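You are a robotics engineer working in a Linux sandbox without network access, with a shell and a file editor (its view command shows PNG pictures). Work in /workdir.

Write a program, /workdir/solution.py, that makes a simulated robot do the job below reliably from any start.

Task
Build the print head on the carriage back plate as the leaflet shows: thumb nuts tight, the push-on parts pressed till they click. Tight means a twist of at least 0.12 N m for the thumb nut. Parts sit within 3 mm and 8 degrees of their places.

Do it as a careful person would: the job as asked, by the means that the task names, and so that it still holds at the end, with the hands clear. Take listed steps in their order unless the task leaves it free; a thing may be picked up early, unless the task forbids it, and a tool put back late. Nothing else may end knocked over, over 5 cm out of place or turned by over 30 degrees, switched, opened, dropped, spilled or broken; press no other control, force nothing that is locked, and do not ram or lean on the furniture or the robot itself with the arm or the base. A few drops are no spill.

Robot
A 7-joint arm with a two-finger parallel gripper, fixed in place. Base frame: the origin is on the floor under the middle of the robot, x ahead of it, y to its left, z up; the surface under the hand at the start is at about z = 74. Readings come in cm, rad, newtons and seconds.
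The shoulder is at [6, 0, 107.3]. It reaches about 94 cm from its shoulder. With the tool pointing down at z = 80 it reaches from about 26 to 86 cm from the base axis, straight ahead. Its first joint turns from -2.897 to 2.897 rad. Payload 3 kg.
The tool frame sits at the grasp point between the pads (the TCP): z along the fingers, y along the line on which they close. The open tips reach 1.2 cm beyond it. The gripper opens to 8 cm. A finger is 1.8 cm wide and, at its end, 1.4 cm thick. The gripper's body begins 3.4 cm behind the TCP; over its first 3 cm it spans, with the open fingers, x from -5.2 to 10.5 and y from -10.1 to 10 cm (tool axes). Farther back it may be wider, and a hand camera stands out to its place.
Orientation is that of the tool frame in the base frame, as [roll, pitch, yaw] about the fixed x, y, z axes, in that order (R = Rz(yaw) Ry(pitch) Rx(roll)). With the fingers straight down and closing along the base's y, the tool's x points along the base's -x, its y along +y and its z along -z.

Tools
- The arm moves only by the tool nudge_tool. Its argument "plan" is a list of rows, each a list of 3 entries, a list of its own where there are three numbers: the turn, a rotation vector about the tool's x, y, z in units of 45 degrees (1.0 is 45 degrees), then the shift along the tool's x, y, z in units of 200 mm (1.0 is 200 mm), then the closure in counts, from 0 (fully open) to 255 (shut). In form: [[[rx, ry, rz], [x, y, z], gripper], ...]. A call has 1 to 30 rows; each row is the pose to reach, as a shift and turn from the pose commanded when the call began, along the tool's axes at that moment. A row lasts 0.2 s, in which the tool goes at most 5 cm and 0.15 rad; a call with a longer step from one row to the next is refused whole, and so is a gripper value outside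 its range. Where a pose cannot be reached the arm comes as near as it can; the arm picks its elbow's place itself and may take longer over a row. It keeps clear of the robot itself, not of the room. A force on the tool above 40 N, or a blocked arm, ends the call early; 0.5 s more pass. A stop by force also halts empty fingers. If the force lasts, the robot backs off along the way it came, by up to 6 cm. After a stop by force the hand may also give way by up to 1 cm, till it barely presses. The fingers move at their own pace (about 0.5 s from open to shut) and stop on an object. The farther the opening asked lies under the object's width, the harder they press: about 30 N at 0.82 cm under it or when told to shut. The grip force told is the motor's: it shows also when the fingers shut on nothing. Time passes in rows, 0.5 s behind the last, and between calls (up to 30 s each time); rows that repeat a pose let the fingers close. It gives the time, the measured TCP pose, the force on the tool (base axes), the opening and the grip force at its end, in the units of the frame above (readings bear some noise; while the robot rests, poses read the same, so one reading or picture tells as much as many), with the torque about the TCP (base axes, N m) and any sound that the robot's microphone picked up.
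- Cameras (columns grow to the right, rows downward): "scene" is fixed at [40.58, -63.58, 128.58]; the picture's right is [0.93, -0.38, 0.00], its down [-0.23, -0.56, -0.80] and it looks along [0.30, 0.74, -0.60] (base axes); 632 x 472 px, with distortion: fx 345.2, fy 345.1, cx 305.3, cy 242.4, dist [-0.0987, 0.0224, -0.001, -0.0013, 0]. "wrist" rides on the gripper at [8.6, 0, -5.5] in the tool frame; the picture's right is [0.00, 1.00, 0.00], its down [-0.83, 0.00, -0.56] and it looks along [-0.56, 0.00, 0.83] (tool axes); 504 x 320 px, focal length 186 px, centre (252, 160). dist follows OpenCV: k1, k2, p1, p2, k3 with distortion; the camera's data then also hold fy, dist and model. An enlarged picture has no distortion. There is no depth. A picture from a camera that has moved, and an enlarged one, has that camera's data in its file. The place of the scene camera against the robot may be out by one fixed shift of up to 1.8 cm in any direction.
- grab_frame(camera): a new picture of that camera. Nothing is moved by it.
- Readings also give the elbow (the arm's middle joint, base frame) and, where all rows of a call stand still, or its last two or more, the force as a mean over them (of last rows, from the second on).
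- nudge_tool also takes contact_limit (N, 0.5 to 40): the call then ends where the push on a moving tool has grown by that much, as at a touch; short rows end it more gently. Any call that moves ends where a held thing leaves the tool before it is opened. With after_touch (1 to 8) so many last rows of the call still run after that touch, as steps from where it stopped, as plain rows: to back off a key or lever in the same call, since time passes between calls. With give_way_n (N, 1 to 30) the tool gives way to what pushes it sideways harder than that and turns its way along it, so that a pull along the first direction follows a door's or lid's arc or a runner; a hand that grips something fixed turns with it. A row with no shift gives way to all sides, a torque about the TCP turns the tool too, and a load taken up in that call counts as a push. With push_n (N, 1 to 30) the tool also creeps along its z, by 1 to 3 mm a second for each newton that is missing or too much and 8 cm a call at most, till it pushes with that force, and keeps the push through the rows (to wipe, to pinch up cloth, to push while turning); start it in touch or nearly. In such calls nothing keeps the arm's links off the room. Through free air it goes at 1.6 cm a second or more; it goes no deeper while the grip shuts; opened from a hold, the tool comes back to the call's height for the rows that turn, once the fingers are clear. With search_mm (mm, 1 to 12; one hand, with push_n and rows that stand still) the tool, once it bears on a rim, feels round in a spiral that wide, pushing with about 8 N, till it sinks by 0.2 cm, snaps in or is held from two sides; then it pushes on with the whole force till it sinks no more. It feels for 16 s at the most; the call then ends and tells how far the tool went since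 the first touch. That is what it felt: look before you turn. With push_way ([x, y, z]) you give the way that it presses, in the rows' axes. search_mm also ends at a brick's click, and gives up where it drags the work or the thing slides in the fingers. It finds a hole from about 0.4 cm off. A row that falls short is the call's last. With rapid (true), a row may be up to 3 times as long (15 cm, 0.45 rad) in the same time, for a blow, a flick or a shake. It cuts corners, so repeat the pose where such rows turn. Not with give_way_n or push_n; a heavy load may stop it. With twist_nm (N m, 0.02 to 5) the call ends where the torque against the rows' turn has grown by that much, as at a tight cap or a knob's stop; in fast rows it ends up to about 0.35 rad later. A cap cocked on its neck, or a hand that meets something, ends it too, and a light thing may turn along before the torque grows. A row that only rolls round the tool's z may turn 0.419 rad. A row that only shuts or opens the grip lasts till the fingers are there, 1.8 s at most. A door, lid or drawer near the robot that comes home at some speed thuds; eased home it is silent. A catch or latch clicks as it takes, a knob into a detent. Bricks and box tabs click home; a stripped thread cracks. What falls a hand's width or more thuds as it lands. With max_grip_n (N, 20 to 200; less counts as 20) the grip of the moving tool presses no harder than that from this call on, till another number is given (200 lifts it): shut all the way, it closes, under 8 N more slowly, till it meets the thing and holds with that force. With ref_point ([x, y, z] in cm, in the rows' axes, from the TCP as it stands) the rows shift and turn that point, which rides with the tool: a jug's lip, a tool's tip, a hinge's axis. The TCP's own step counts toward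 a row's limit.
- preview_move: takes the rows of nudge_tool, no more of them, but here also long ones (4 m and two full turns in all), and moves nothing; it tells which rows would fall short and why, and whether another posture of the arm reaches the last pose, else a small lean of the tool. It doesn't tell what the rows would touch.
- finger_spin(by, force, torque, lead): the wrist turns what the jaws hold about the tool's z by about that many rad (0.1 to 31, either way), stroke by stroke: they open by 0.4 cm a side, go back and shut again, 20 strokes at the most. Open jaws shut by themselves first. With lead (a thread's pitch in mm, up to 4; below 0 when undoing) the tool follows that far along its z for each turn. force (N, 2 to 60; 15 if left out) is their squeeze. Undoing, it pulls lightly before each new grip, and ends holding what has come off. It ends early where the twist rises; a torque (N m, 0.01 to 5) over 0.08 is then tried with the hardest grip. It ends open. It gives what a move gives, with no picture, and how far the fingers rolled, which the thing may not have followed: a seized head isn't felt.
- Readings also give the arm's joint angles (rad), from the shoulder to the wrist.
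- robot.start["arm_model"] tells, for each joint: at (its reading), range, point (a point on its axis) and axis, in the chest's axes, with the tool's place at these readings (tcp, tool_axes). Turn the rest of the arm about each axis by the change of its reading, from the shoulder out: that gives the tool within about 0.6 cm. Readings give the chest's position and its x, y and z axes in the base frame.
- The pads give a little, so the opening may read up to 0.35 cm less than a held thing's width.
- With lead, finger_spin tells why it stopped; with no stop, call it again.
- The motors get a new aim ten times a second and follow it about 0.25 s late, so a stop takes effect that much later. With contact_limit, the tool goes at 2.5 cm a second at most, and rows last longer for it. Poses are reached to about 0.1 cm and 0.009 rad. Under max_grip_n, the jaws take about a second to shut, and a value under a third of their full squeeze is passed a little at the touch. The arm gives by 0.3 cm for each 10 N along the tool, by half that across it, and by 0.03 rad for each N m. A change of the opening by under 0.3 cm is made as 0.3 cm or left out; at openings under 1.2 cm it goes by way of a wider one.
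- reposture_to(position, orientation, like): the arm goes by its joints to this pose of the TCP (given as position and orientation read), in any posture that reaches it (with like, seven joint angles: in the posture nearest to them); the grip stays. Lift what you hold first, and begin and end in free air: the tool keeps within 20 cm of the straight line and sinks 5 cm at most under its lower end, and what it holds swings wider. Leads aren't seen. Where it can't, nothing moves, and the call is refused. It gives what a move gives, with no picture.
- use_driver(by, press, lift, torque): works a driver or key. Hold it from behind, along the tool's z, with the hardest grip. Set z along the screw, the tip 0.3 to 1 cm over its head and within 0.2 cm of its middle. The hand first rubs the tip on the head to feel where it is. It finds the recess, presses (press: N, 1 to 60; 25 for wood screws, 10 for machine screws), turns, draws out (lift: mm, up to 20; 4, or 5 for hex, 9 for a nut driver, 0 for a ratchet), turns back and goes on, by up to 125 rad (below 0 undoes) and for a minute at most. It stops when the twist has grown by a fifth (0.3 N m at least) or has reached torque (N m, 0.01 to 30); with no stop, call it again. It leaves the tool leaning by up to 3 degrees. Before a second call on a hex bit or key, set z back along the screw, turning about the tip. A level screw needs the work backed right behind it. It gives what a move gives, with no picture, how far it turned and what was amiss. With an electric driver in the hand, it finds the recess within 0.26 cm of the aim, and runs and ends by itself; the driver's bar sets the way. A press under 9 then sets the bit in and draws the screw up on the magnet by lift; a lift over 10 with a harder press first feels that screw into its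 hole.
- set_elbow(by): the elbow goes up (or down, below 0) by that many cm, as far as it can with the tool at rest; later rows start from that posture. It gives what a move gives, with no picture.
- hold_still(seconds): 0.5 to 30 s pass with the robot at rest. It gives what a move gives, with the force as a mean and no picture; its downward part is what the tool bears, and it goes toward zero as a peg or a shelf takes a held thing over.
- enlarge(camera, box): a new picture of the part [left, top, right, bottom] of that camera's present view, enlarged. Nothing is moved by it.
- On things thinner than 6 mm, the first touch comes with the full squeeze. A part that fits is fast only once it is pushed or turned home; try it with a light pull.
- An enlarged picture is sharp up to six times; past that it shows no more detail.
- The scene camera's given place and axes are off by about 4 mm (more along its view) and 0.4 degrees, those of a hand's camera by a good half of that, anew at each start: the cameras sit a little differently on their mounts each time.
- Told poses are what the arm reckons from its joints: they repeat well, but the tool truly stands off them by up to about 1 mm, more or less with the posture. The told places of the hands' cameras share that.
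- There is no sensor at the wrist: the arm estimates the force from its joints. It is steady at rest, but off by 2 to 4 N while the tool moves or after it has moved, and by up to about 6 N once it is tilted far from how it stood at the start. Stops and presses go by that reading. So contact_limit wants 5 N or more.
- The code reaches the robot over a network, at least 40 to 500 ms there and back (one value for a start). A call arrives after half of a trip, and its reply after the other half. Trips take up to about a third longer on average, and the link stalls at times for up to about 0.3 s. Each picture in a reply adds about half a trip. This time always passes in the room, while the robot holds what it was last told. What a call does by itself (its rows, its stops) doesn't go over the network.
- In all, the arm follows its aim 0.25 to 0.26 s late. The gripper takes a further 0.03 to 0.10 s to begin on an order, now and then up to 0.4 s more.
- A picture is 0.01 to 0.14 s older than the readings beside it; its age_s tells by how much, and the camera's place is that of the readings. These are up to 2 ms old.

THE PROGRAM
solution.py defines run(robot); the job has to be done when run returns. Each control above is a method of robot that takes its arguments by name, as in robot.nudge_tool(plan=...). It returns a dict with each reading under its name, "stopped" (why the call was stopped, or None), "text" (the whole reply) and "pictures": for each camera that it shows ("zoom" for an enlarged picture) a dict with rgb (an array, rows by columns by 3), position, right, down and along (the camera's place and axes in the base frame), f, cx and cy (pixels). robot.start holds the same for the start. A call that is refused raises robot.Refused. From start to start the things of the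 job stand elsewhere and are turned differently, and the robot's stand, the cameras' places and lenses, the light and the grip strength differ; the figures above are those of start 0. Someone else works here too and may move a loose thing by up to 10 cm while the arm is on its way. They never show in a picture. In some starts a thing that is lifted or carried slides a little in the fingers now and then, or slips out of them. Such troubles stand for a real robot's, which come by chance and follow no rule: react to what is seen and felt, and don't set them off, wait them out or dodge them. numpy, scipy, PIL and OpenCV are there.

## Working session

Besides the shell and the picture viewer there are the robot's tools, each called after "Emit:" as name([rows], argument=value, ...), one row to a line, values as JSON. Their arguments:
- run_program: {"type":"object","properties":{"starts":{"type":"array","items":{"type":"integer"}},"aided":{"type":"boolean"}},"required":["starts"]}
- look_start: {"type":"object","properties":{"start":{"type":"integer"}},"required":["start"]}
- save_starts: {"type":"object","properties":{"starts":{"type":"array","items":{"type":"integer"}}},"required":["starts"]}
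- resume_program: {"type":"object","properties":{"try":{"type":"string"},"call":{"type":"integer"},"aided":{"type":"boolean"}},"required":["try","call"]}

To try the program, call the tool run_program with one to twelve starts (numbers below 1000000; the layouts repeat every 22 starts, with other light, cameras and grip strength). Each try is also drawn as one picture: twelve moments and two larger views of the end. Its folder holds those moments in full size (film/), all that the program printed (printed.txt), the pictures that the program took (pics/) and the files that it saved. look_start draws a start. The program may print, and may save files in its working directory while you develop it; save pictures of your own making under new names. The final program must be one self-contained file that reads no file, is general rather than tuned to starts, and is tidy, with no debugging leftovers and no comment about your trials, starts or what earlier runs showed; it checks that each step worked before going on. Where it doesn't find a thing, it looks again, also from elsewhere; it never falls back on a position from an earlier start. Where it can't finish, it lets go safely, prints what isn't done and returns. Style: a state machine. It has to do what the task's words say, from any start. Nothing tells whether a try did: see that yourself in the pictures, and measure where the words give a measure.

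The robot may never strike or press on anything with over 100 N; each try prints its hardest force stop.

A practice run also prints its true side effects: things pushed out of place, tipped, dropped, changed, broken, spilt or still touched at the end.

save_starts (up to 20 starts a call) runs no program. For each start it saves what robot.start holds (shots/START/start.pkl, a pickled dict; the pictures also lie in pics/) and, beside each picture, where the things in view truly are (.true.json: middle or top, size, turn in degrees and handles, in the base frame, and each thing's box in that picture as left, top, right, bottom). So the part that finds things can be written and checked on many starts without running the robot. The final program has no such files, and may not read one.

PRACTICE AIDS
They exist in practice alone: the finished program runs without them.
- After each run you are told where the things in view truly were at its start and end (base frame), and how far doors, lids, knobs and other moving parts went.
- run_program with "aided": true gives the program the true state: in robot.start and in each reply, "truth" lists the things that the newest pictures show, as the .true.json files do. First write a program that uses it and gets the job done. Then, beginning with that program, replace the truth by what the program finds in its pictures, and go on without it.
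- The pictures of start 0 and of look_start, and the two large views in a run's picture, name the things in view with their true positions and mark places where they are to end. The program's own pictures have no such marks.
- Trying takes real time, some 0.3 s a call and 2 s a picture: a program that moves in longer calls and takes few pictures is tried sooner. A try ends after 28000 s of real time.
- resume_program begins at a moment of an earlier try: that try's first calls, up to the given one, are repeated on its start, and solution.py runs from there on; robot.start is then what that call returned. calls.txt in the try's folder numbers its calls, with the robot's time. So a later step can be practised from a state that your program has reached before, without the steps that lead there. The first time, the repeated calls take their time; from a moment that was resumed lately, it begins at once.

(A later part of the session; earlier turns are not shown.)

```bash
cd /workdir && sed -n 331,620p src/h_job*; cat dev/m_note.py; cat dev/build.py
```

```text
    def take(self):
        arm, plan = self.arm, self.plan
        arm.grip(0)
        note("gripped", arm.opening, arm.reply["grasp_force"], twist_between(plan.grasp.tool, arm.tool))
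        if not -0.5 < arm.opening - plan.grasp.grip.width < 0.25 + 2 * abs(plan.grasp.skew):
            arm.grip(plan.grasp.opening)
            return self.back_off
        self.hold = inverse(arm.tool) @ plan.grasp.tool @ plan.hold
        self.hold[1, 3] = plan.hold[1, 3]
        self.bench.loose.remove(plan.thing)
        self.early = [thing for thing in self.early if thing is not plan.thing]
        self.misses, self.fast = 0, False
        return self.carry if plan.to_seat else self.set_down

    def back_off(self):
        """The empty hand met something or missed its part: it rises, and the part is looked for anew."""
        thing = self.plan.thing
        note("back off", self.arm.opening, twist_between(self.plan.grasp.tool, self.arm.tool), extra(self.arm.reply))
        self.bench.failed.append(self.plan.grasp.tool)
        self.arm.move(shift(*HOVER * thing.up) @ self.arm.aim)
        return self.seek(thing)

    def lost(self):
        """The part has left the fingers, perhaps onto its pins."""
        frame = self.arm.tool @ self.hold
        note("LOST", self.plan.thing.kind.name, frame[:3, 3], "rel", apply(inverse(self.bench.holder.frame), frame[:3, 3]), "from", self.plan.grasp.tool[:3, 3], extra(self.arm.reply))
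        if self.plan.to_seat and norm((frame - self.bench.seat_of(self.step))[:2, 3]) < 0.7:
            self.goal = self.tool_on_seat()
            return self.release
        self.hold = None
        return self.seek(Thing(self.plan.thing.kind, frame))

    def set_down(self):
        """Puts the held part on a free spot, from where it can be taken in a better way."""
        arm, plan, kind = self.arm, self.plan, self.plan.thing.kind
        seat = self.bench.seat_of(next(step for step in self.steps if step.kind is kind))
        tool = setting_down(plan, self.hold, seat, self.bench)
        if tool is None:
            return self.give_up(f"there is no room for the {kind.name}")
        arrived = self.travel(shift(z=1.8) @ tool)
        if not self.holding:
            return self.lost
        if not arrived:
            return self.give_up("the arm was blocked")
        if self.look_at_held() is None:
            self.tumbled.add(kind)
        gap = gaps_below(arm.aim, self.hold, plan).min()
        touched = arm.descend([*np.linspace(0, gap - 0.3, 5)[1:], *(gap + np.arange(-0.2, 0.25, 0.1))], 6)
        note("set down", tool[:3, 3], touched, gap, arm.tool[2, 3] - tool[2, 3], arm.reply["ft_force"], (arm.tool @ self.hold)[2, :3])
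        arm.grip(plan.grasp.opening)
        self.bench.add(Thing(kind, settled(kind, arm.tool @ self.hold)))
        self.hold = None
        arm.rise(HOVER)
        return self.choose

    # ---- states: fitting a part ----

    def tool_on_seat(self):
        return self.bench.seat_of(self.step) @ turn(Z, self.angle) @ inverse(self.hold)

    @property
    def height(self):
        """How far the held part is above its seat."""
        return self.arm.tool[2, 3] - self.goal[2, 3]

    def carry(self):
        step = self.step
        seating = best_seating(step.kind, self.bench.seat_of(step), self.hold, self.plan.grasp.grip.width, Room(self.bench))
        if seating is None:
            return self.set_down
        self.angle = seating[1]
        arrived = self.travel(shift(z=step.entry + LOOK_GAP) @ self.tool_on_seat())
        if not self.holding:
            return self.lost
        return self.align if arrived else self.set_down

    def align(self):
        """Finds the held part and the pins in one picture, and brings the one just over the other."""
        arm, step = self.arm, self.step
        pins = [(*pin, step.seat[2] + step.entry - depth) for pin in step.pins for depth in (0, 1)]
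        picture = self.look_at_held(apply(self.bench.back.frame, pins))
        if picture is None or self.hold[2, 2] > -0.985 or self.hold[2, 3] > self.plan.hold[2, 3] + 0.4:
            return self.set_down
        self.find_base(picture, step.base)
        self.goal = self.tool_on_seat() @ shift(*DITHERS[self.misses])
        if Room(self.bench).for_hand(self.goal, self.plan.grasp.grip.width) < -0.2:
            note("no room", Room(self.bench).for_hand(self.goal, self.plan.grasp.grip.width))
            return self.set_down
        arm.move(shift(z=step.entry + OVER_PINS) @ self.goal)
        note("over", twist_between(shift(z=step.entry + OVER_PINS) @ self.goal, arm.tool))
        return self.insert if self.holding else self.lost

    def lower(self, aside=(0, 0)):
        """Goes down to the seat or till something bears, slowly at the pins' tips and at the end."""
        heights = np.arange(self.height - 0.1, -0.3, -0.1)
        slow = (heights > self.step.entry - 0.5) | (heights < 0.3) | (np.arange(len(heights)) % 4 == 0)
        if len(heights):
            self.arm.descend(self.height - heights[slow], 10, aside)
        self.fast |= self.arm.clicked
        note("lower", self.height, "of", self.step.entry, twist_between(self.goal, self.arm.tool), self.arm.reply["ft_force"], extra(self.arm.reply))

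    def insert(self):
        """Lowers the part onto its pins."""
        arm, step = self.arm, self.step
        self.lower(0.6 * (self.goal - arm.tool)[:2, 3])
        if self.holding and self.height > step.entry - 0.25:
            self.fast = arm.press(12, rows=3)
            note("nudge", self.height, twist_between(self.goal, arm.tool), arm.reply["ft_force"], extra(arm.reply))
            if self.holding and self.height > step.entry - 0.25:
                return self.lift_off
            self.lower()
        if not self.holding:
            return self.lost
        return self.start_nut if step.kind is NUT else self.press if step.clicks else self.release

    def lift_off(self):
        """The part bears on the tips of its pins: it is lifted for a new look, and in the end taken anew."""
        self.misses += 1
        self.arm.rise(self.step.entry + LOOK_GAP - self.height)
        if not self.holding:
            return self.lost
        return self.align if self.misses < len(DITHERS) else self.set_down

    def press(self):
        """Presses the held part harder and harder till it clicks."""
        arm = self.arm
        for force in CLICK_FORCES:
            if not self.fast:
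                self.fast = arm.press(force)
                note("press", force, self.height, twist_between(self.goal, arm.tool), arm.reply["ft_force"], extra(arm.reply))
        return self.release

    def release(self):
        self.arm.grip(self.plan.grasp.grip.width + 0.5)
        self.hold, self.misses = None, 0
        self.arm.rise(max(self.step.entry + 2.5 - self.height, 0))
        return self.verify

    def push(self):
        """Presses on the top of the part with the fingertips."""
        arm, step = self.arm, self.step
        top = apply(self.bench.seat_of(step), (0, 0, step.kind.top))
        tool = tool_pose(top + Z * 1.2, polar(top)[1] + ROLL_MIDDLE + wrist_roll(self.goal))
        arm.move(shift(z=step.entry + 0.5) @ tool, step.push_opening)
        arm.descend(np.linspace(0, step.entry + 0.7, 16)[1:], 8)
        self.fast |= arm.clicked
        note("push touch", twist_between(tool, arm.tool), extra(arm.reply))
        for force in CLICK_FORCES if step.clicks else (14,):
            if not self.fast:
                self.fast = arm.press(force)
                note("push", force, twist_between(tool, arm.tool), arm.reply["ft_force"], extra(arm.reply))
        arm.move(shift(z=step.entry + 2.5) @ tool)
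        arm.grip(self.plan.grasp.opening)
        return self.verify

    def free_rolls(self):
        """The rolls of the wrist at which the open fingers round the nut keep clear of the plate's pins."""
        seat = self.bench.seat_of(self.step)
        x, y, _ = self.step.seat
        pin = min(CLAMP_PINS + DUCT_PINS, key=lambda pin: math.dist(pin, (x, y)))
        to_pin = yaw_of(seat) + math.atan2(pin[1] - y, pin[0] - x) - polar(seat[:3, 3])[1] - ROLL_MIDDLE
        return [roll for roll in np.arange(-STROKE_LIMIT, STROKE_LIMIT + 0.01, 0.05) if abs(wrap(roll - to_pin, math.pi)) < 1.0]

    def start_nut(self):
        """Turns the nut onto its thread before it is let go."""
        arm = self.arm
        axis = apply(arm.aim @ self.hold, (0, 0, 0))
        roll, rolls = wrist_roll(arm.aim), self.free_rolls()
        end = max([rolls[0]] + [other for other in rolls if other < roll - 1.5])
        turns = np.linspace(0, end - roll, math.ceil(abs(end - roll) / 0.14) + 1)[1:]
        arm.follow([pose(axis, Z * angle) @ shift(*-axis) @ arm.aim for angle in turns], max_grip_n=NUT_GRIP)
        self.left = THREAD - (roll - end) * PITCH / FULL_TURN
        self.hold, self.misses = None, 0
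        note("started", self.left, arm.opening, arm.reply["ft_force"], extra(arm.reply))
        return self.screw

    def screw(self):
        """Turns the nut stroke by stroke till it resists twice running."""
        arm, seat = self.arm, self.bench.seat_of(self.step)
        middle = polar(seat[:3, 3])[1] + ROLL_MIDDLE
        last, *_, first = self.free_rolls()

        def at(roll, tips):
            return tool_pose(seat[:3, 3] + Z * (tips + 1.2), middle + roll)

        def sweep(start, end, tips):
            return [at(roll, tips) for roll in np.linspace(start, end, math.ceil(abs(end - start) / 0.41) + 1)[1:]]

        stops = 0
        while stops < 2 and self.left > -0.7 * THREAD and not SKIP_NUTS:
            tips = NUT.grips[0].point[2] + max(self.left, 0)
            roll = wrist_roll(arm.aim)
            back = [arm.aim, *path(arm.aim, at(roll, 1.5)), *sweep(roll, first, 1.5)]
            arm.follow(back, [STROKE_OPENING] * len(back))
            stroke = [at(first, tips)] * 3 + sweep(first, last, tips)
            arm.follow(stroke, [STROKE_OPENING] * 2 + [0] * (len(stroke) - 2), twist_nm=0.32 if self.left > 0.05 else TIGHT, max_grip_n=NUT_GRIP)
            rolled = first - wrist_roll(arm.tool)
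            self.left -= rolled * PITCH / FULL_TURN
            stops = stops + 1 if arm.stopped and (stops == 0 or rolled < 2) else int(arm.stopped)
            note("stroke", self.left, rolled, stops, arm.opening, arm.reply["ft_force"], arm.reply["wrist_torque"], extra(arm.reply))
            if abs(arm.opening - 1.9) > 0.3:
                break
        self.fast = stops >= 2 or SKIP_NUTS
        arm.grip(STROKE_OPENING)
        arm.rise(3.2)
        return self.verify

    def above_seat(self, thing):
        """How far the part is above its seat, or None if it is not seen on its pins."""
        step = self.step
        picture = self.picture_of(thing, 0.8, thing.corners + Z * min(step.entry, 2.7))
        self.find_base(picture, step.base)
        self.block(picture, thing)
        frames = [shift(z=height) @ thing.frame for height in np.arange(-0.1, step.entry + 0.1, 0.1)]
        fit = search(picture, step.kind.shape, frames, 0.1, 0.05, ON_SEAT)
        note("CHECK", step.kind.name, fit.share, fit.counts, twist_between(thing.frame, fit.frame), pictures=[(picture, [Thing(step.kind, fit.frame)])])
        if step.kind is PLATE and fit.share > 0.55:
            self.bench.follow(thing, fit.frame)
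        return fit.frame[2, 3] - thing.frame[2, 3] if fit.share > 0.55 else None

    def verify(self):
        """Looks whether the part is on its seat, and goes on with it if it is not or if it is not fast."""
        step, bench = self.step, self.bench
        thing = Thing(step.kind, bench.seat_of(step))
        bench.mounted.append(thing)
        height = self.above_seat(thing)
        if height is None and self.travel(tool_pose(thing.middle + Z * 8, polar(thing.middle)[1] - 0.5), FULL_OPENING):
            height = self.above_seat(thing)
        seated = height is not None and (height < SEAT_TOLERANCE or (SKIP_NUTS and step.kind is NUT))
        done = self.fast if step.clicks else seated and (self.fast or step.kind is not NUT)
        self.misses += 1
        astray = height is None or (self.misses > MOST_PUSHES and not seated and step.kind is not NUT)
        if not done and (astray or self.misses <= MOST_PUSHES):
            bench.mounted.remove(thing)
            self.left, self.fast = height, False
            if astray:
                return self.seek(thing)
            return self.screw if step.kind is NUT else self.push
        step.thing, step.sure = thing, done
        following = self.steps[(self.steps.index(step) + 1) % len(self.steps)]
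        return self.measure_head if following.kind in (PLATE, HOT_END) else self.choose

    def measure_head(self):
        """Finds how the print head lies in its holder, from above its middle."""
        kind = PLATE if self.step.kind is NUT else BACK
        frame = self.bench.back.frame
        if self.travel(tool_pose(apply(frame, (0, 2.5, 11)), yaw_of(frame) + math.pi / 2), FULL_OPENING):
            self.find_base(self.eye.on(apply(frame, [(*stud, z) for stud in STUDS for z in (2, 5)]), 1.5), kind)
        return self.choose

    # ---- states: the end ----

    def give_up(self, reason):
        print("Stopping:", reason)
        return self.let_go

    def let_go(self):
        """Lowers whatever the hand holds till it rests on something, and opens."""
        arm = self.arm
        if self.hold is not None and self.holding:
            for _ in range(6):
                if arm.descend(np.arange(1, 11) * 0.4, 6):
                    break
        arm.grip(min(arm.opening + 0.6, FULL_OPENING))
        return self.finish

    def finish(self):
        self.arm.rise(max(TABLE + 20 - self.arm.tool[2, 3], 0))
        return None

    def report(self):
        absent = [step.kind.name for step in self.steps if step.thing is None]
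        doubtful = [step.kind.name for step in self.steps if step.thing is not None and not step.sure]
        if absent:
            print("Not fitted:", ", ".join(absent))
        if doubtful:
            print("Fitted, but not found to be home and fast:", ", ".join(doubtful))
        if not absent and not doubtful:
            print("The print head is built.")


def run(robot):
    Job(robot).run()
import sys as _sys, pickle as _pk, time as _tm, traceback as _tb, os as _os
SKIP_NUTS=False
RESUME=None
ONLY_SURVEY=False
DROPS=0.0
ON_JIG=0.8
DROP_KINDS=None
_DROPPED=set()
_RNG=[]
_TRUTH={}
_N=[0]; _T0=_tm.time(); _JOB=[None]; _CALLS=[0]
def _fmt(v):
    if isinstance(v,(float,np.floating)): return f'{v:.2f}'
    if isinstance(v,(np.ndarray,list,tuple)):
        try: return '['+' '.join((f'{x:.3f}' if len(v)==6 and i>2 else f'{x:.2f}').replace('0.','.') if abs(x)<1 else f'{x:.2f}' for i,x in enumerate(np.ravel(v)))+']'
        except Exception: return str(v)
    return str(v)
def extra(r):
    std={'stopped','text','time_s','position','orientation','ft_force','wrist_torque','gripper_width','grasp_force','joint angles','elbow','chest position','chest axes','pictures','truth','joints allow a turn about the tool\'s z of','mean force'}
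    d={k:v for k,v in r.items() if k not in std and not k.startswith('stopped')}
    return (str(d) if d else '')+' '+(str(r['stopped']).replace('stopped in ','').replace('the force on the tool changed by as much as was asked','touch').split('; the commanded')[0][:90] if r['stopped'] else '')
_LOG=open('log.txt','w')
def note(*a,pictures=()):
    tag=''
    for p,things in pictures:
        im=cv2.resize((255*(p.rgb[...,::-1]/255.)**0.8).astype('uint8'),None,fx=1,fy=1); keep=p.blockers
        for t in things:
            T=inverse(p.camera)@t.frame
            pts,px,n=p.visible_edges(t.kind.shape,T)
            if not len(pts): continue
            off,w=p.nearest_edges(px,n,2)
            for q,o,ww in zip(px,off,w): cv2.circle(im,tuple(int(round(v*16)) for v in q),10,(0,255,0) if (ww>0 and abs(o)<1.2) else (255,0,255),-1,cv2.LINE_AA,4)
        im=np.ascontiguousarray(im[::-1,::-1]); cv2.putText(im,f'{_N[0]} {a[0]}',(4,16),0,.5,(255,255,255)); cv2.imwrite(f'n{_N[0]:03d}.jpg',im)
        _dump(dict(rgb=p.rgb,f=p.focal,cx=p.centre[0]+.5,cy=p.centre[1]+.5,tool=p.tool,camera=p.camera,things=[(t.kind.name,t.frame) for t in things],opening=_JOB[0].arm.opening,truth=_TRUTH.get(id(p.rgb)),blockers=[(_names().get(id(s)),f) for s,f in keep]),f'n{_N[0]:03d}.pkl')
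        tag+=f' #{_N[0]}'; _N[0]+=1
    _LOG.write(f"{_JOB[0].arm.reply['time_s']:.0f} "+' '.join(_fmt(v) for v in a)+tag+'\n'); _LOG.flush()
def _objects():
    o={}
    for k in (*KINDS,HOLDER,BACK):
        o['K'+k.name]=k; o['S'+k.name]=k.shape
        for i,g in enumerate(k.grips): o[f'G{i}{k.name}']=g
    return o
def _names(): return {id(v):k for k,v in _objects().items()}
def _dump(obj,path):
    names=_names()
    class P(_pk.Pickler):
        def persistent_id(s,o): return 'robot' if isinstance(o,_Spy) else names.get(id(o))
    with open(path,'wb') as f: P(f).dump(obj)
def _load(path,robot=None):
    objs={**_objects(),'robot':robot}
    class U(_pk.Unpickler):
        def persistent_load(s,k): return objs[k]
        def find_class(s,m,n): return globals()[n] if n in('Job','Arm','Eye','Bench','Thing','Step','Plan','Grasp','Picture','Shape','Grip') else super().find_class(m,n)
    return U(open(path,'rb')).load()
def _plain(o):
    if isinstance(o,(Job,Arm,Eye,Bench,Thing,Step,Plan,Grasp)): return o
def checkpoint(job):
    import io,zlib,copyreg
    grid=job.bench.grid; job.bench.grid=None; names=_names()
    class P(_pk.Pickler):
        def persistent_id(s,o): return 'robot' if isinstance(o,_Spy) else ('C'+o.__name__ if o in _CLASSES else None) if isinstance(o,type) else names.get(id(o))
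    b=io.BytesIO(); P(b).dump(job); job.bench.grid=grid
    open(f'state{_CALLS[0]}.z','wb').write(zlib.compress(b.getvalue(),1)); _LOG.write(f'-- call {_CALLS[0]} real {_tm.time()-_T0:.0f}\n')
    if ONLY_SURVEY: raise StopIteration
_CLASSES=(Job,Arm,Eye,Bench,Thing,Step,Plan,Grasp)
def restore(path,robot=None):
    import io,zlib
    objs={**_objects(),'robot':robot,**{'C'+c.__name__:c for c in _CLASSES}}
    class U(_pk.Unpickler):
        def persistent_load(s,k): return objs[k]
    job=U(io.BytesIO(zlib.decompress(open(path,'rb').read()))).load()
    job.bench.grid=Bench(job.bench.holder.frame).grid
    for k,v in vars(Bench(job.bench.holder.frame)).items(): job.bench.__dict__.setdefault(k,v)
    return job
class _Spy:
    def __init__(s,r): s._r=r; s.start=r.start; s.Refused=r.Refused; s.f=open('replies.txt','w')
    def __getattr__(s,name):
        def call(**k):
            job=_JOB[0]; cut=None
            if DROPS and name=='nudge_tool' and job.hold is not None and 'contact_limit' not in k and len(k['plan'])>2 and _sys._getframe(4).f_code.co_name=='carry' and job.steps.index(job.step) not in _DROPPED:
                if not _RNG: _RNG.append(np.random.default_rng(int(abs(s.start['position'][0])*1000)+int(_tm.time())))
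                g=_RNG[0]; _DROPPED.add(job.steps.index(job.step))
                if g.random()<DROPS and (DROP_KINDS is None or job.step.kind.name in DROP_KINDS):
                    rel=[apply(inverse(job.bench.holder.frame)@job.arm.aim,np.array(row[1])*20) for row in k['plan']]
                    on=[i for i,p in enumerate(rel) if abs(p[0])<8.5+job.step.kind.radius*.5 and abs(p[1]-.5)<5+job.step.kind.radius*.5]
                    cut=int(g.choice(on[:max(1,len(on)-1)])) if on and g.random()<ON_JIG else int(g.integers(len(rel)))
                    rows=(k['plan']+k['plan'][-1:]*2)[:cut+3]; wide=closure_for(job.arm.opening+0.5)
                    _CALLS[0]+=1; s._r.nudge_tool(plan=[[a,b,wide if i>=cut else c] for i,(a,b,c) in enumerate(rows)])
                    k=dict(plan=[[[0,0,0],[0,0,0],255]])
            _CALLS[0]+=1; r=getattr(s._r,name)(**k)
            if name=='enlarge' and 'truth' in r: _TRUTH[id(r['pictures']['zoom']['rgb'])]=r['truth']
            if cut is not None: r=dict(r,stopped='injected drop')
            if name not in('enlarge','grab_frame'): s.f.write(f"#{_CALLS[0]} {name} { {a:(b if a!='plan' else len(b)) for a,b in k.items()} }\n{r['text']}\n"); s.f.flush()
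            for line in r['text'].split('\n'):
                if any(w in line for w in('sound','heard','thud','crack','left the')): _LOG.write(f"{r['time_s']:.0f} ! {line}\n")
            return r
        return call
def run(robot):
    spy=_Spy(robot)
    if RESUME:
        _CALLS[0]=RESUME[1]; j=restore(f'/workdir/runs/{RESUME[0]}/state{RESUME[1]}.z',spy)
        for k,v in vars(Job(spy) if 'pictures' in spy.start and 'wrist' in spy.start['pictures'] else Job.__new__(Job)).items(): j.__dict__.setdefault(k,v)
        for s,n in zip(j.steps,leaflet()): vars(s).update({k:v for k,v in vars(n).items() if k not in('thing','tries','sure')})
    else: j=Job(spy)
    _JOB[0]=j
    try: j.run(j.choose) if RESUME else j.run()
    except StopIteration: pass
    except Exception: print(_tb.format_exc()[-900:])
    finally:
        if j.bench: 
            cv2.imwrite('map.png',cv2.applyColorMap((np.sqrt(j.bench.heights()/30)*255).astype('u1'),cv2.COLORMAP_TURBO)[::-1])
        print('done',sum(s.thing is not None for s in j.steps),'real',round(_tm.time()-_T0),'cpu',round(_tm.process_time()))
import sys,glob
# build.py [letters] [dev main files] [NAME=value ...]
letters=sys.argv[1] if len(sys.argv)>1 else 'abcdefghijklmnop'
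s=''.join(open(f).read() for f in sorted(glob.glob('/workdir/src/*.py')) if f.split('/')[-1][0] in letters)
for m in sys.argv[2:]: s+='\n\n'+(m if '=' in m else open(m).read())
compile(s,'solution.py','exec')
open('/workdir/solution.py','w').write(s); print(len(s.splitlines()),'lines')
```

```bash
cd /workdir && cat dev/t_det2.py | head -50; (time OMP_NUM_THREADS=1 timeout 550 python3 dev/t_det2.py) 2>&1 | tail -40
```

```text
exec(open('/workdir/dev/t_feat.py').read().split("def features")[0])
def survey(run):
    T=truth(run); b=Bench(holder(run))
    for n in scans(run):
        p,d=pic(run,n); p.blockers=[]
        found,h=detect(p,[t for t in b.things if t.sure],{CLAMP})
        for t in found:
            b.add(t)
    want={k:sum(s.kind is k for s in leaflet()) for k in KINDS}
    msg=[f"{k.name}{sum(t.kind is k for t in b.loose)-n:+d}" for k,n in want.items() if sum(t.kind is k for t in b.loose)!=n]
    off=[(n,round(min([norm((t.middle-c)[:2]) for t in b.loose if t.kind.name==n] or [99]),1)) for n,c in T]
    return f"{run} {msg} off {sorted({o for o in off if o[1]>0.45})} doubtful {[(t.kind.name,round(float(t.share),2)) for t in b.loose if not t.sure and t.kind is not WHEEL]}"
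from multiprocessing import Pool
import __main__; __main__.survey=survey; survey.__module__='__main__'
with Pool(2) as P: print('\n'.join(P.map(survey,RUNS,1)))
017_start0 ['fan-1'] off [('fan', 99)] doubtful []
017_start1 ['shroud-1'] off [('shroud', 99)] doubtful []
017_start3 ['clamp-1'] off [('clamp', 99)] doubtful []
017_start4 [] off [] doubtful []
017_start6 [] off [] doubtful []
017_start9 [] off [('clamp', 0.6)] doubtful [('clamp', 0.62)]
020_start10 ['shroud-1'] off [('clamp', 0.5)] doubtful [('clamp', 0.62), ('hot end', 0.58)]
020_start11 [] off [] doubtful []
020_start2 [] off [('clamp', 2.2)] doubtful [('clamp', 0.57)]
020_start5 [] off [] doubtful []
020_start7 [] off [] doubtful []
020_start8 ['shroud-1'] off [] doubtful []
021_start10 ['shroud-1'] off [] doubtful [('clamp', 0.62), ('hot end', 0.6)]
021_start12 [] off [('clamp', 0.5)] doubtful [('clamp', 0.59)]
021_start13 ['hot end-1', 'shroud-1'] off [('hot end', 99), ('shroud', 99)] doubtful []
021_start14 ['spacer-1'] off [('spacer', 31.4)] doubtful []
021_start5 [] off [] doubtful []
021_start9 [] off [('clamp', 0.6)] doubtful [('clamp', 0.6)]
022_start15 ['shroud-1'] off [('shroud', 99)] doubtful []
022_start16 ['clamp-1'] off [('clamp', 99)] doubtful [('spacer', 0.64)]
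022_start17 [] off [] doubtful []
022_start18 [] off [] doubtful [('hot end', 0.56), ('clamp', 0.6)]
022_start19 [] off [('spacer', 0.5)] doubtful [('spacer', 0.65)]

real	1m18.634s
user	2m34.208s
sys	0m0.421s
```

```bash
cd /workdir && cat dev/t_feat.py | head -30; cat dev/base.py; ls /tmp/src_*
```

```text
import sys; sys.argv=sys.argv[:1]+sys.argv[1:]; __name__='x'
exec(open('/workdir/dev/t_rel.py').read())
import json
NAMES={'wheel spacer':'spacer','carriage wheel':'wheel','carriage front plate':'front plate','hot end':'hot end','hot end fan':'fan','thumb nut':'thumb nut','hot end clamp':'clamp','fan shroud':'shroud','fan guard':'guard','yellow air duct':'yellow duct','green air duct':'green duct'}
def truth(run):
    s=int(run.split('start')[1])%22; T=[]
    for f in glob.glob(f'/workdir/shots/{s}/pics/*.true.json'):
        T+=[(NAMES[t['name']],np.array(t['centre'])) for t in json.load(open(f))['things'] if t['name'] in NAMES]
    return T
def scans(run,limit=12):
    out=[]
    for line in open(f'/workdir/runs/{run}/log.txt'):
        w=line.split()
        if w[1]=='survey': break
        if w[1]=='scan': out.append(int(w[-1][1:]))
    return out[:limit]
def holder(run):
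    for line in open(f'/workdir/runs/{run}/log.txt'):
        m=re.match(r'\d+ jig \[(.*?)\] (\S+)',line)
        if m: return pose([float(v) for v in m.group(1).split()],Z*float(m.group(2)))
RUNS=[r.split('/')[-1] for r in sorted(glob.glob('/workdir/runs/0[12]*_start*')) if r.split('/')[-1][:3] in('017','020','021','022')]
def features(run):
    T=truth(run); b=Bench(holder(run)); rows=[]
    for n in scans(run):
        p,d=pic(run,n); p.blockers=[]
        tints=tints_of(p); wood=bare_wood(tints); taken=np.zeros(p.size[::-1],bool)
        for t in b.things: taken|=grown(silhouette(p,t),3)
        for kind in KINDS:
            low,high=PAINTS[kind.paint]; raw=((tints>low)&(tints<high)).all(axis=2)&~taken
            mask=ndimage.binary_fill_holes(raw)&~taken
import math, time
import numpy as np
import cv2
from scipy.spatial.transform import Rotation as Rot

def rpy2R(o):
    return Rot.from_euler('xyz', o).as_matrix()

def downR(yaw, tilt=0.0):
    """fingers down; yaw=0: tool x along -base x.  tilt>0 leans the fingers toward +x (forward)"""
    R0 = np.diag([-1., 1., -1.])
    return Rot.from_euler('z', yaw).as_matrix() @ Rot.from_euler('y', -tilt).as_matrix() @ R0

class Arm:
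    def __init__(s, robot):
        s.r = robot
        s.last = robot.start
        s.p = np.array(robot.start['position'], float)
        s.R = rpy2R(robot.start['orientation'])
        s.g = 0
    def upd(s, r):
        s.last = r
        s.p = np.array(r['position'], float)
        s.R = rpy2R(r['orientation'])
        return r
    def goto(s, p, R=None, g=None, step=4.5, rstep=0.14, **kw):
        p = np.array(p, float)
        R = s.R if R is None else R
        if g is not None: s.g = g
        while True:
            d = s.R.T @ (p - s.p)
            rv = Rot.from_matrix(s.R.T @ R).as_rotvec()
            n = max(1, int(math.ceil(np.linalg.norm(d) / step)), int(math.ceil(np.linalg.norm(rv) / rstep)))
            m = min(n, 30)
            plan = [[list(rv * k / n / (math.pi / 4)), list(d * k / n / 20), s.g] for k in range(1, m + 1)]
            r = s.upd(s.r.nudge_tool(plan=plan, **kw))
            if m == n or r['stopped']:
                return r

def save(name, pic):
    import pickle
    cv2.imwrite(name + '.png', pic['rgb'][..., ::-1])
    pickle.dump(pic, open(name + '.pkl', 'wb'))

def mosaic(robot, box, z=6):
    """stitch enlarged tiles of the wrist view; returns a picture dict"""
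    w, h = 504 / z, 320 / z
    l, t, r, b = box
    nx, ny = int(math.ceil((r - l) / w - 1e-6)), int(math.ceil((b - t) / h - 1e-6))
    out = np.zeros((ny * 320, nx * 504, 3), np.uint8)
    ref = None
    for j in range(ny):
        for i in range(nx):
            p = robot.enlarge(camera='wrist', box=[l + i * w, t + j * h, l + (i + 1) * w, t + (j + 1) * h])['pictures']['zoom']
            if ref is None: ref = dict(p)
            s = ref['f'] / p['f']
            M = np.array([[s, 0, ref['cx'] - s * p['cx']], [0, s, ref['cy'] - s * p['cy']]])
            cv2.warpAffine(p['rgb'], M, (out.shape[1], out.shape[0]), dst=out, borderMode=cv2.BORDER_TRANSPARENT, flags=cv2.INTER_NEAREST)
    ref['rgb'] = out
    return ref

class Eye:
    def __init__(s, robot, arm):
        s.r, s.a = robot, arm
        w = robot.start['pictures']['wrist']
        R = rpy2R(robot.start['orientation'])
        s.c = R.T @ (w['position'] - np.array(robot.start['position']))
        s.Rc = R.T @ np.array([w['right'], w['down'], w['along']]).T
        s.f, s.cx, s.cy = w['f'], w['cx'], w['cy']
    def proj(s, P):
        q = s.Rc.T @ (s.a.R.T @ (np.array(P) - s.a.p) - s.c)
        return s.cx + s.f * q[0] / q[2], s.cy + s.f * q[1] / q[2], q[2]
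    def zoom(s, P, size):
        u, v, d = s.proj(P)
        h = max(320 / 6, s.f * size / d); w = h * 504 / 320
        u = np.clip(u, w / 2, 504 - w / 2); v = np.clip(v, h / 2, 320 - h / 2)
        r = s.r.enlarge(camera='wrist', box=[u - w / 2, v - h / 2, u + w / 2, v + h / 2])
        p = r['pictures']['zoom']
        p['tcp'] = s.a.p.copy(); p['toolR'] = s.a.R.copy(); p['width'] = s.a.last['gripper_width']
        if 'truth' in r: p['truth'] = r['truth']
        return p
    def place_for(s, P, R, dist, ang):
        """TCP position that puts P at dist from the camera, on a ray ang (rad) off the tool z"""
        ray = np.array([-math.sin(ang), 0, math.cos(ang)])
        return np.array(P) - R @ (s.c + dist * ray)
/tmp/src_v1:
a_geom.py
b_shape.py
c_parts.py
d_fit.py
e_find.py
f_arm.py
g_plan.py
h_job.py

/tmp/src_v4:
a_geom.py
b_shape.py
c_parts.py
d_fit.py
e_find.py
f_arm.py
g_plan.py
h_job.py

/tmp/src_v5a:
a_geom.py
b_shape.py
c_parts.py
d_fit.py
e_find.py
f_arm.py
g_plan.py
h_job.py

/tmp/src_v5b:
a_geom.py
b_shape.py
c_parts.py
d_fit.py
e_find.py
f_arm.py
g_plan.py
h_job.py
```

```bash
cd /workdir && head -12 dev/t_rel.py; cp -r src /tmp/src_v6a; cp solution.py /tmp/sol_v6a.py; cat /tmp/src_v5b/*.py dev/m_note.py > solution.py; (time OMP_NUM_THREADS=1 timeout 550 python3 dev/t_det2.py) 2>&1 | tail -40; cp /tmp/sol_v6a.py solution.py
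```

```text
import sys,re,pickle,glob
sys.path.insert(0,'/workdir/dev'); from tools import *
src=open('/workdir/solution.py').read().replace("_LOG=open('log.txt','w')","_LOG=None"); exec(src)
np.set_printoptions(precision=2,suppress=True,linewidth=200)
def pic(run,n):
    d=_load(f'/workdir/runs/{run}/n{n:03d}.pkl'); p=Picture(d,d['tool'],inverse(d['tool'])@d['camera'])
    o=_objects(); p.blockers=[(o[k] if k else finger_shape(d['opening']),f) for k,f in d['blockers']]
    return p,d
def replies(run):
    out=[]
    for blk in open(f'/workdir/runs/{run}/replies.txt').read().split('#')[1:]:
        g=lambda k:eval(re.search(r'^'+k+r': (.*)',blk,re.M).group(1))
017_start0 ['fan-1'] off [('fan', 99)] doubtful []
017_start1 ['shroud-1'] off [('shroud', 99)] doubtful []
017_start3 ['clamp-1'] off [('clamp', 99)] doubtful []
017_start4 [] off [] doubtful []
017_start6 [] off [] doubtful []
017_start9 [] off [('clamp', 0.6)] doubtful [('clamp', 0.62)]
020_start10 ['shroud-1'] off [('clamp', 0.5)] doubtful [('clamp', 0.62), ('hot end', 0.58)]
020_start11 [] off [] doubtful []
020_start2 [] off [('clamp', 2.2)] doubtful [('clamp', 0.57)]
020_start5 [] off [] doubtful []
020_start7 [] off [] doubtful []
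020_start8 ['shroud-1'] off [] doubtful []
021_start10 ['shroud-1'] off [] doubtful [('clamp', 0.62), ('hot end', 0.6)]
021_start12 [] off [('clamp', 0.5)] doubtful [('clamp', 0.59)]
021_start13 ['hot end-1', 'shroud-1'] off [('hot end', 99), ('shroud', 99)] doubtful []
021_start14 ['spacer-1'] off [('spacer', 31.4)] doubtful []
021_start5 [] off [] doubtful []
021_start9 [] off [('clamp', 0.6)] doubtful [('clamp', 0.6)]
022_start15 ['shroud-1'] off [('shroud', 99)] doubtful []
022_start16 ['clamp-1'] off [('clamp', 99)] doubtful [('spacer', 0.64)]
022_start17 [] off [] doubtful []
022_start18 [] off [('clamp', 1.8)] doubtful [('hot end', 0.56), ('clamp', 0.62)]
022_start19 [] off [('spacer', 0.5)] doubtful [('spacer', 0.65)]

real	1m19.437s
user	2m34.726s
sys	0m0.374s
```

```bash
cd /workdir && python3 dev/build.py abcdefgh dev/m_note.py SKIP_NUTS=True DROPS=0.3 ON_JIG=0.6
```

```text
2346 lines
```

Emit:
run_program(starts=[19,13,11,2], aided=true)

```text
start 19: the program ran to its end; ended at 1108 s after 666 calls; force stops 0; side effects: none; picture: runs/026_start19/film.png
truly, at the start (base frame, cm): wheel spacer middle [42.0, 23.1, 74.5], turned 147.0 degrees; carriage wheel middle [51.5, 18.6, 74.5], turned 128.0 degrees; wheel spacer middle [69.5, -6.8, 74.5], turned 27.0 degrees; carriage wheel middle [36.8, 23.8, 74.5], turned 132.0 degrees; wheel spacer middle [47.1, 12.5, 74.5], turned 173.0 degrees; carriage wheel middle [42.1, 27.5, 74.5], turned -147.0 degrees; wheel spacer middle [60.5, -10.7, 74.5], turned 73.0 degrees; carriage wheel middle [55.2, 27.6, 74.5], turned 125.0 degrees; carriage front plate middle [59.3, -1.1, 75.4], turned -91.0 degrees; hot end middle [70.3, 2.5, 75.1], turned -90.0 degrees; hot end fan middle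 [75.4, 19.5, 74.5], turned 103.0 degrees; thumb nut middle [42.0, 16.5, 74.6], turned 135.0 degrees; thumb nut middle [50.5, 28.1, 74.6], turned 69.0 degrees; thumb nut middle [71.0, 25.6, 74.6], turned -165.0 degrees; thumb nut middle [55.0, 34.3, 74.6], turned -44.0 degrees; hot end clamp middle [75.5, -9.0, 74.5], turned -35.0 degrees
truly, at the end (base frame, cm): carriage wheel middle [58.1, 11.0, 76.5], turned 160.0 degrees; carriage front plate middle [60.6, 16.6, 78.4], turned -90.0 degrees; hot end middle [61.3, 16.6, 79.2], turned 90.0 degrees; hot end fan middle [61.1, 16.6, 81.5], turned 0.0 degrees; thumb nut middle [64.1, 21.2, 79.3], turned 22.0 degrees; thumb nut middle [58.1, 11.0, 79.3], turned -31.0 degrees; thumb nut middle [58.1, 22.2, 79.3], turned 70.0 degrees; thumb nut middle [64.1, 12.0, 79.3], turned -148.0 degrees; hot end clamp middle [63.9, 16.6, 79.4], turned 90.0 degrees; fan shroud middle [61.1, 16.6, 80.4], turned 90.0 degrees; fan guard middle [61.1, 16.6, 82.4], turned 0.0 degrees; yellow air duct middle [57.3, 18.8, 79.2], turned -90.0 degrees; green air duct middle [57.3, 14.4, 79.2], turned -90.0 degrees; carriage back plate middle [61.1, 16.6, 76.7], turned -90.0 degrees; print head leaflet middle [91.9, 16.5, 87.3], turned -90.0 degrees; fan cover middle [61.5, -22.5, 76.9], turned -180.0 degrees
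The print head is built.
done 20 real 1339 cpu 81

start 13: the program ran to its end; ended at 904 s after 625 calls; force stops 0; side effects: none; picture: runs/026_start13/film.png
truly, at the start (base frame, cm): carriage wheel middle [62.6, 36.5, 74.5], turned 14.0 degrees; wheel spacer middle [47.3, 22.8, 74.5], turned 167.0 degrees; carriage wheel middle [56.9, 31.6, 74.5], turned -28.0 degrees; carriage wheel middle [71.7, 12.0, 74.5], turned -140.0 degrees; wheel spacer middle [46.9, 2.5, 74.5], turned -180.0 degrees; carriage wheel middle [51.5, 31.2, 74.5], turned 51.0 degrees; carriage front plate middle [38.6, 6.1, 75.4], turned -88.0 degrees; hot end middle [50.2, -14.4, 75.1], turned -70.0 degrees; hot end fan middle [60.9, 1.8, 74.5], turned -106.0 degrees; thumb nut middle [51.0, 19.4, 74.6], turned 18.0 degrees; thumb nut middle [53.1, 4.1, 74.6], turned -75.0 degrees; thumb nut middle [77.4, 9.9, 74.6], turned -13.0 degrees; hot end clamp middle [42.6, 24.8, 74.5], turned -76.0 degrees; fan shroud middle [69.3, -5.8, 76.3], turned 155.0 degrees; fan guard middle [74.0, 35.1, 74.4], turned 11.0 degrees; yellow air duct middle [66.9, -14.4, 75.1], turned -103.0 degrees
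truly, at the end (base frame, cm): carriage front plate middle [60.6, 16.4, 78.4], turned -90.0 degrees; hot end middle [61.3, 16.4, 79.2], turned -90.0 degrees; hot end fan middle [61.1, 16.4, 81.5], turned -90.0 degrees; thumb nut middle [64.1, 11.8, 79.3], turned -27.0 degrees; thumb nut middle [58.1, 10.8, 79.3], turned 125.0 degrees; thumb nut middle [58.1, 22.0, 79.3], turned 17.0 degrees; thumb nut middle [64.1, 21.0, 79.3], turned -67.0 degrees; hot end clamp middle [63.9, 16.4, 79.4], turned -90.0 degrees; fan shroud middle [61.1, 16.4, 80.4], turned 90.0 degrees; fan guard middle [61.1, 16.4, 82.4], turned 0.0 degrees; yellow air duct middle [57.3, 18.6, 79.2], turned -90.0 degrees; green air duct middle [57.3, 14.2, 79.2], turned -90.0 degrees; carriage back plate middle [61.1, 16.4, 76.7], turned -90.0 degrees; print head leaflet middle [91.9, 16.5, 87.3], turned -90.0 degrees; fan cover middle [61.5, -22.5, 76.9], turned -180.0 degrees
The print head is built.
done 20 real 1157 cpu 63

start 11: the program ran to its end; ended at 671 s after 502 calls; force stops 0; side effects: none; picture: runs/026_start11/film.png
truly, at the start (base frame, cm): wheel spacer middle [56.5, 60.8, 74.5], turned 125.0 degrees; carriage wheel middle [62.1, 45.7, 74.5], turned 43.0 degrees; wheel spacer middle [39.4, 57.1, 74.5], turned 77.0 degrees; carriage wheel middle [34.6, 31.5, 74.5], turned -15.0 degrees; wheel spacer middle [46.2, 33.4, 74.5], turned -67.0 degrees; carriage wheel middle [24.1, 49.4, 74.5], turned 172.0 degrees; wheel spacer middle [53.2, 52.4, 74.5], turned -141.0 degrees; carriage wheel middle [51.1, 57.3, 74.5], turned -5.0 degrees; carriage front plate middle [59.8, 27.9, 75.4], turned -45.0 degrees; hot end middle [44.3, 25.2, 75.1], turned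 -145.0 degrees; hot end fan middle [43.0, 74.1, 74.5], turned -99.0 degrees; thumb nut middle [66.0, 42.4, 74.6], turned -109.0 degrees; thumb nut middle [40.8, 63.3, 74.6], turned 147.0 degrees; thumb nut middle [35.1, 42.3, 74.6], turned -90.0 degrees; thumb nut middle [29.1, 43.7, 74.6], turned -109.0 degrees; hot end clamp middle [58.2, 51.7, 74.5], turned -120.0 degrees
truly, at the end (base frame, cm): carriage front plate middle [48.9, 43.9, 78.4], turned -45.0 degrees; hot end middle [49.4, 44.3, 79.2], turned -134.0 degrees; hot end fan middle [49.3, 44.2, 81.5], turned -45.0 degrees; thumb nut middle [51.1, 38.1, 79.3], turned -151.0 degrees; thumb nut middle [54.6, 43.1, 79.3], turned 59.0 degrees; thumb nut middle [43.1, 46.0, 79.3], turned -154.0 degrees; thumb nut middle [48.1, 49.6, 79.3], turned 151.0 degrees; hot end clamp middle [51.2, 46.2, 79.4], turned 135.0 degrees; fan shroud middle [49.3, 44.2, 80.4], turned -45.0 degrees; fan guard middle [49.3, 44.2, 82.4], turned -45.0 degrees; yellow air duct middle [45.0, 43.1, 79.2], turned -45.0 degrees; green air duct middle [48.1, 40.0, 79.2], turned -45.0 degrees; carriage back plate middle [49.2, 44.2, 76.7], turned -45.0 degrees; print head leaflet middle [71.0, 66.0, 87.3], turned -45.0 degrees; fan cover middle [77.1, 17.0, 76.9], turned -135.0 degrees
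The print head is built.
done 20 real 901 cpu 52

start 2: the program ran to its end; ended at 680 s after 490 calls; force stops 1, the hardest at 40 N; side effects: none; picture: runs/026_start2/film.png
truly, at the start (base frame, cm): wheel spacer middle [48.3, 34.0, 74.5], turned -114.0 degrees; carriage wheel middle [65.5, 36.1, 74.5], turned 178.0 degrees; wheel spacer middle [45.3, 25.9, 74.5], turned -34.0 degrees; carriage wheel middle [77.6, 29.6, 74.5], turned -101.0 degrees; carriage wheel middle [73.0, 27.5, 74.5], turned 136.0 degrees; wheel spacer middle [59.7, 32.6, 74.5], turned 94.0 degrees; carriage wheel middle [42.8, 33.1, 74.5], turned -20.0 degrees; carriage front plate middle [61.3, -1.5, 75.4], turned 107.0 degrees; hot end middle [39.6, 8.9, 75.1], turned 127.0 degrees; hot end fan middle [72.5, 21.5, 74.5], turned -90.0 degrees; thumb nut middle [59.1, 41.2, 74.6], turned 123.0 degrees; thumb nut middle [70.0, 11.7, 74.6], turned -131.0 degrees; thumb nut middle [72.4, 38.5, 74.6], turned 162.0 degrees; hot end clamp middle [69.6, 17.5, 74.5], turned -180.0 degrees; fan shroud middle [74.5, -2.5, 76.3], turned -119.0 degrees; fan guard middle [77.2, 15.4, 74.4], turned 75.0 degrees
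truly, at the end (base frame, cm): carriage front plate middle [60.6, 21.6, 78.4], turned -90.0 degrees; hot end middle [61.3, 21.5, 79.2], turned -90.0 degrees; hot end fan middle [61.1, 21.6, 81.5], turned 180.0 degrees; thumb nut middle [58.1, 16.0, 79.3], turned -49.0 degrees; thumb nut middle [64.1, 17.0, 79.3], turned 4.0 degrees; thumb nut middle [58.1, 27.2, 79.3], turned 87.0 degrees; thumb nut middle [64.1, 26.2, 79.3], turned 47.0 degrees; hot end clamp middle [63.9, 21.6, 79.4], turned -89.0 degrees; fan shroud middle [61.1, 21.6, 80.4], turned -90.0 degrees; fan guard middle [61.1, 21.6, 82.4], turned 180.0 degrees; yellow air duct middle [57.3, 23.7, 79.2], turned -90.0 degrees; green air duct middle [57.3, 19.4, 79.2], turned -90.0 degrees; carriage back plate middle [61.1, 21.6, 76.7], turned -90.0 degrees; print head leaflet middle [91.9, 21.5, 87.3], turned -90.0 degrees; fan cover middle [61.5, -17.5, 76.9], turned -180.0 degrees
The print head is built.
done 20 real 928 cpu 47
```

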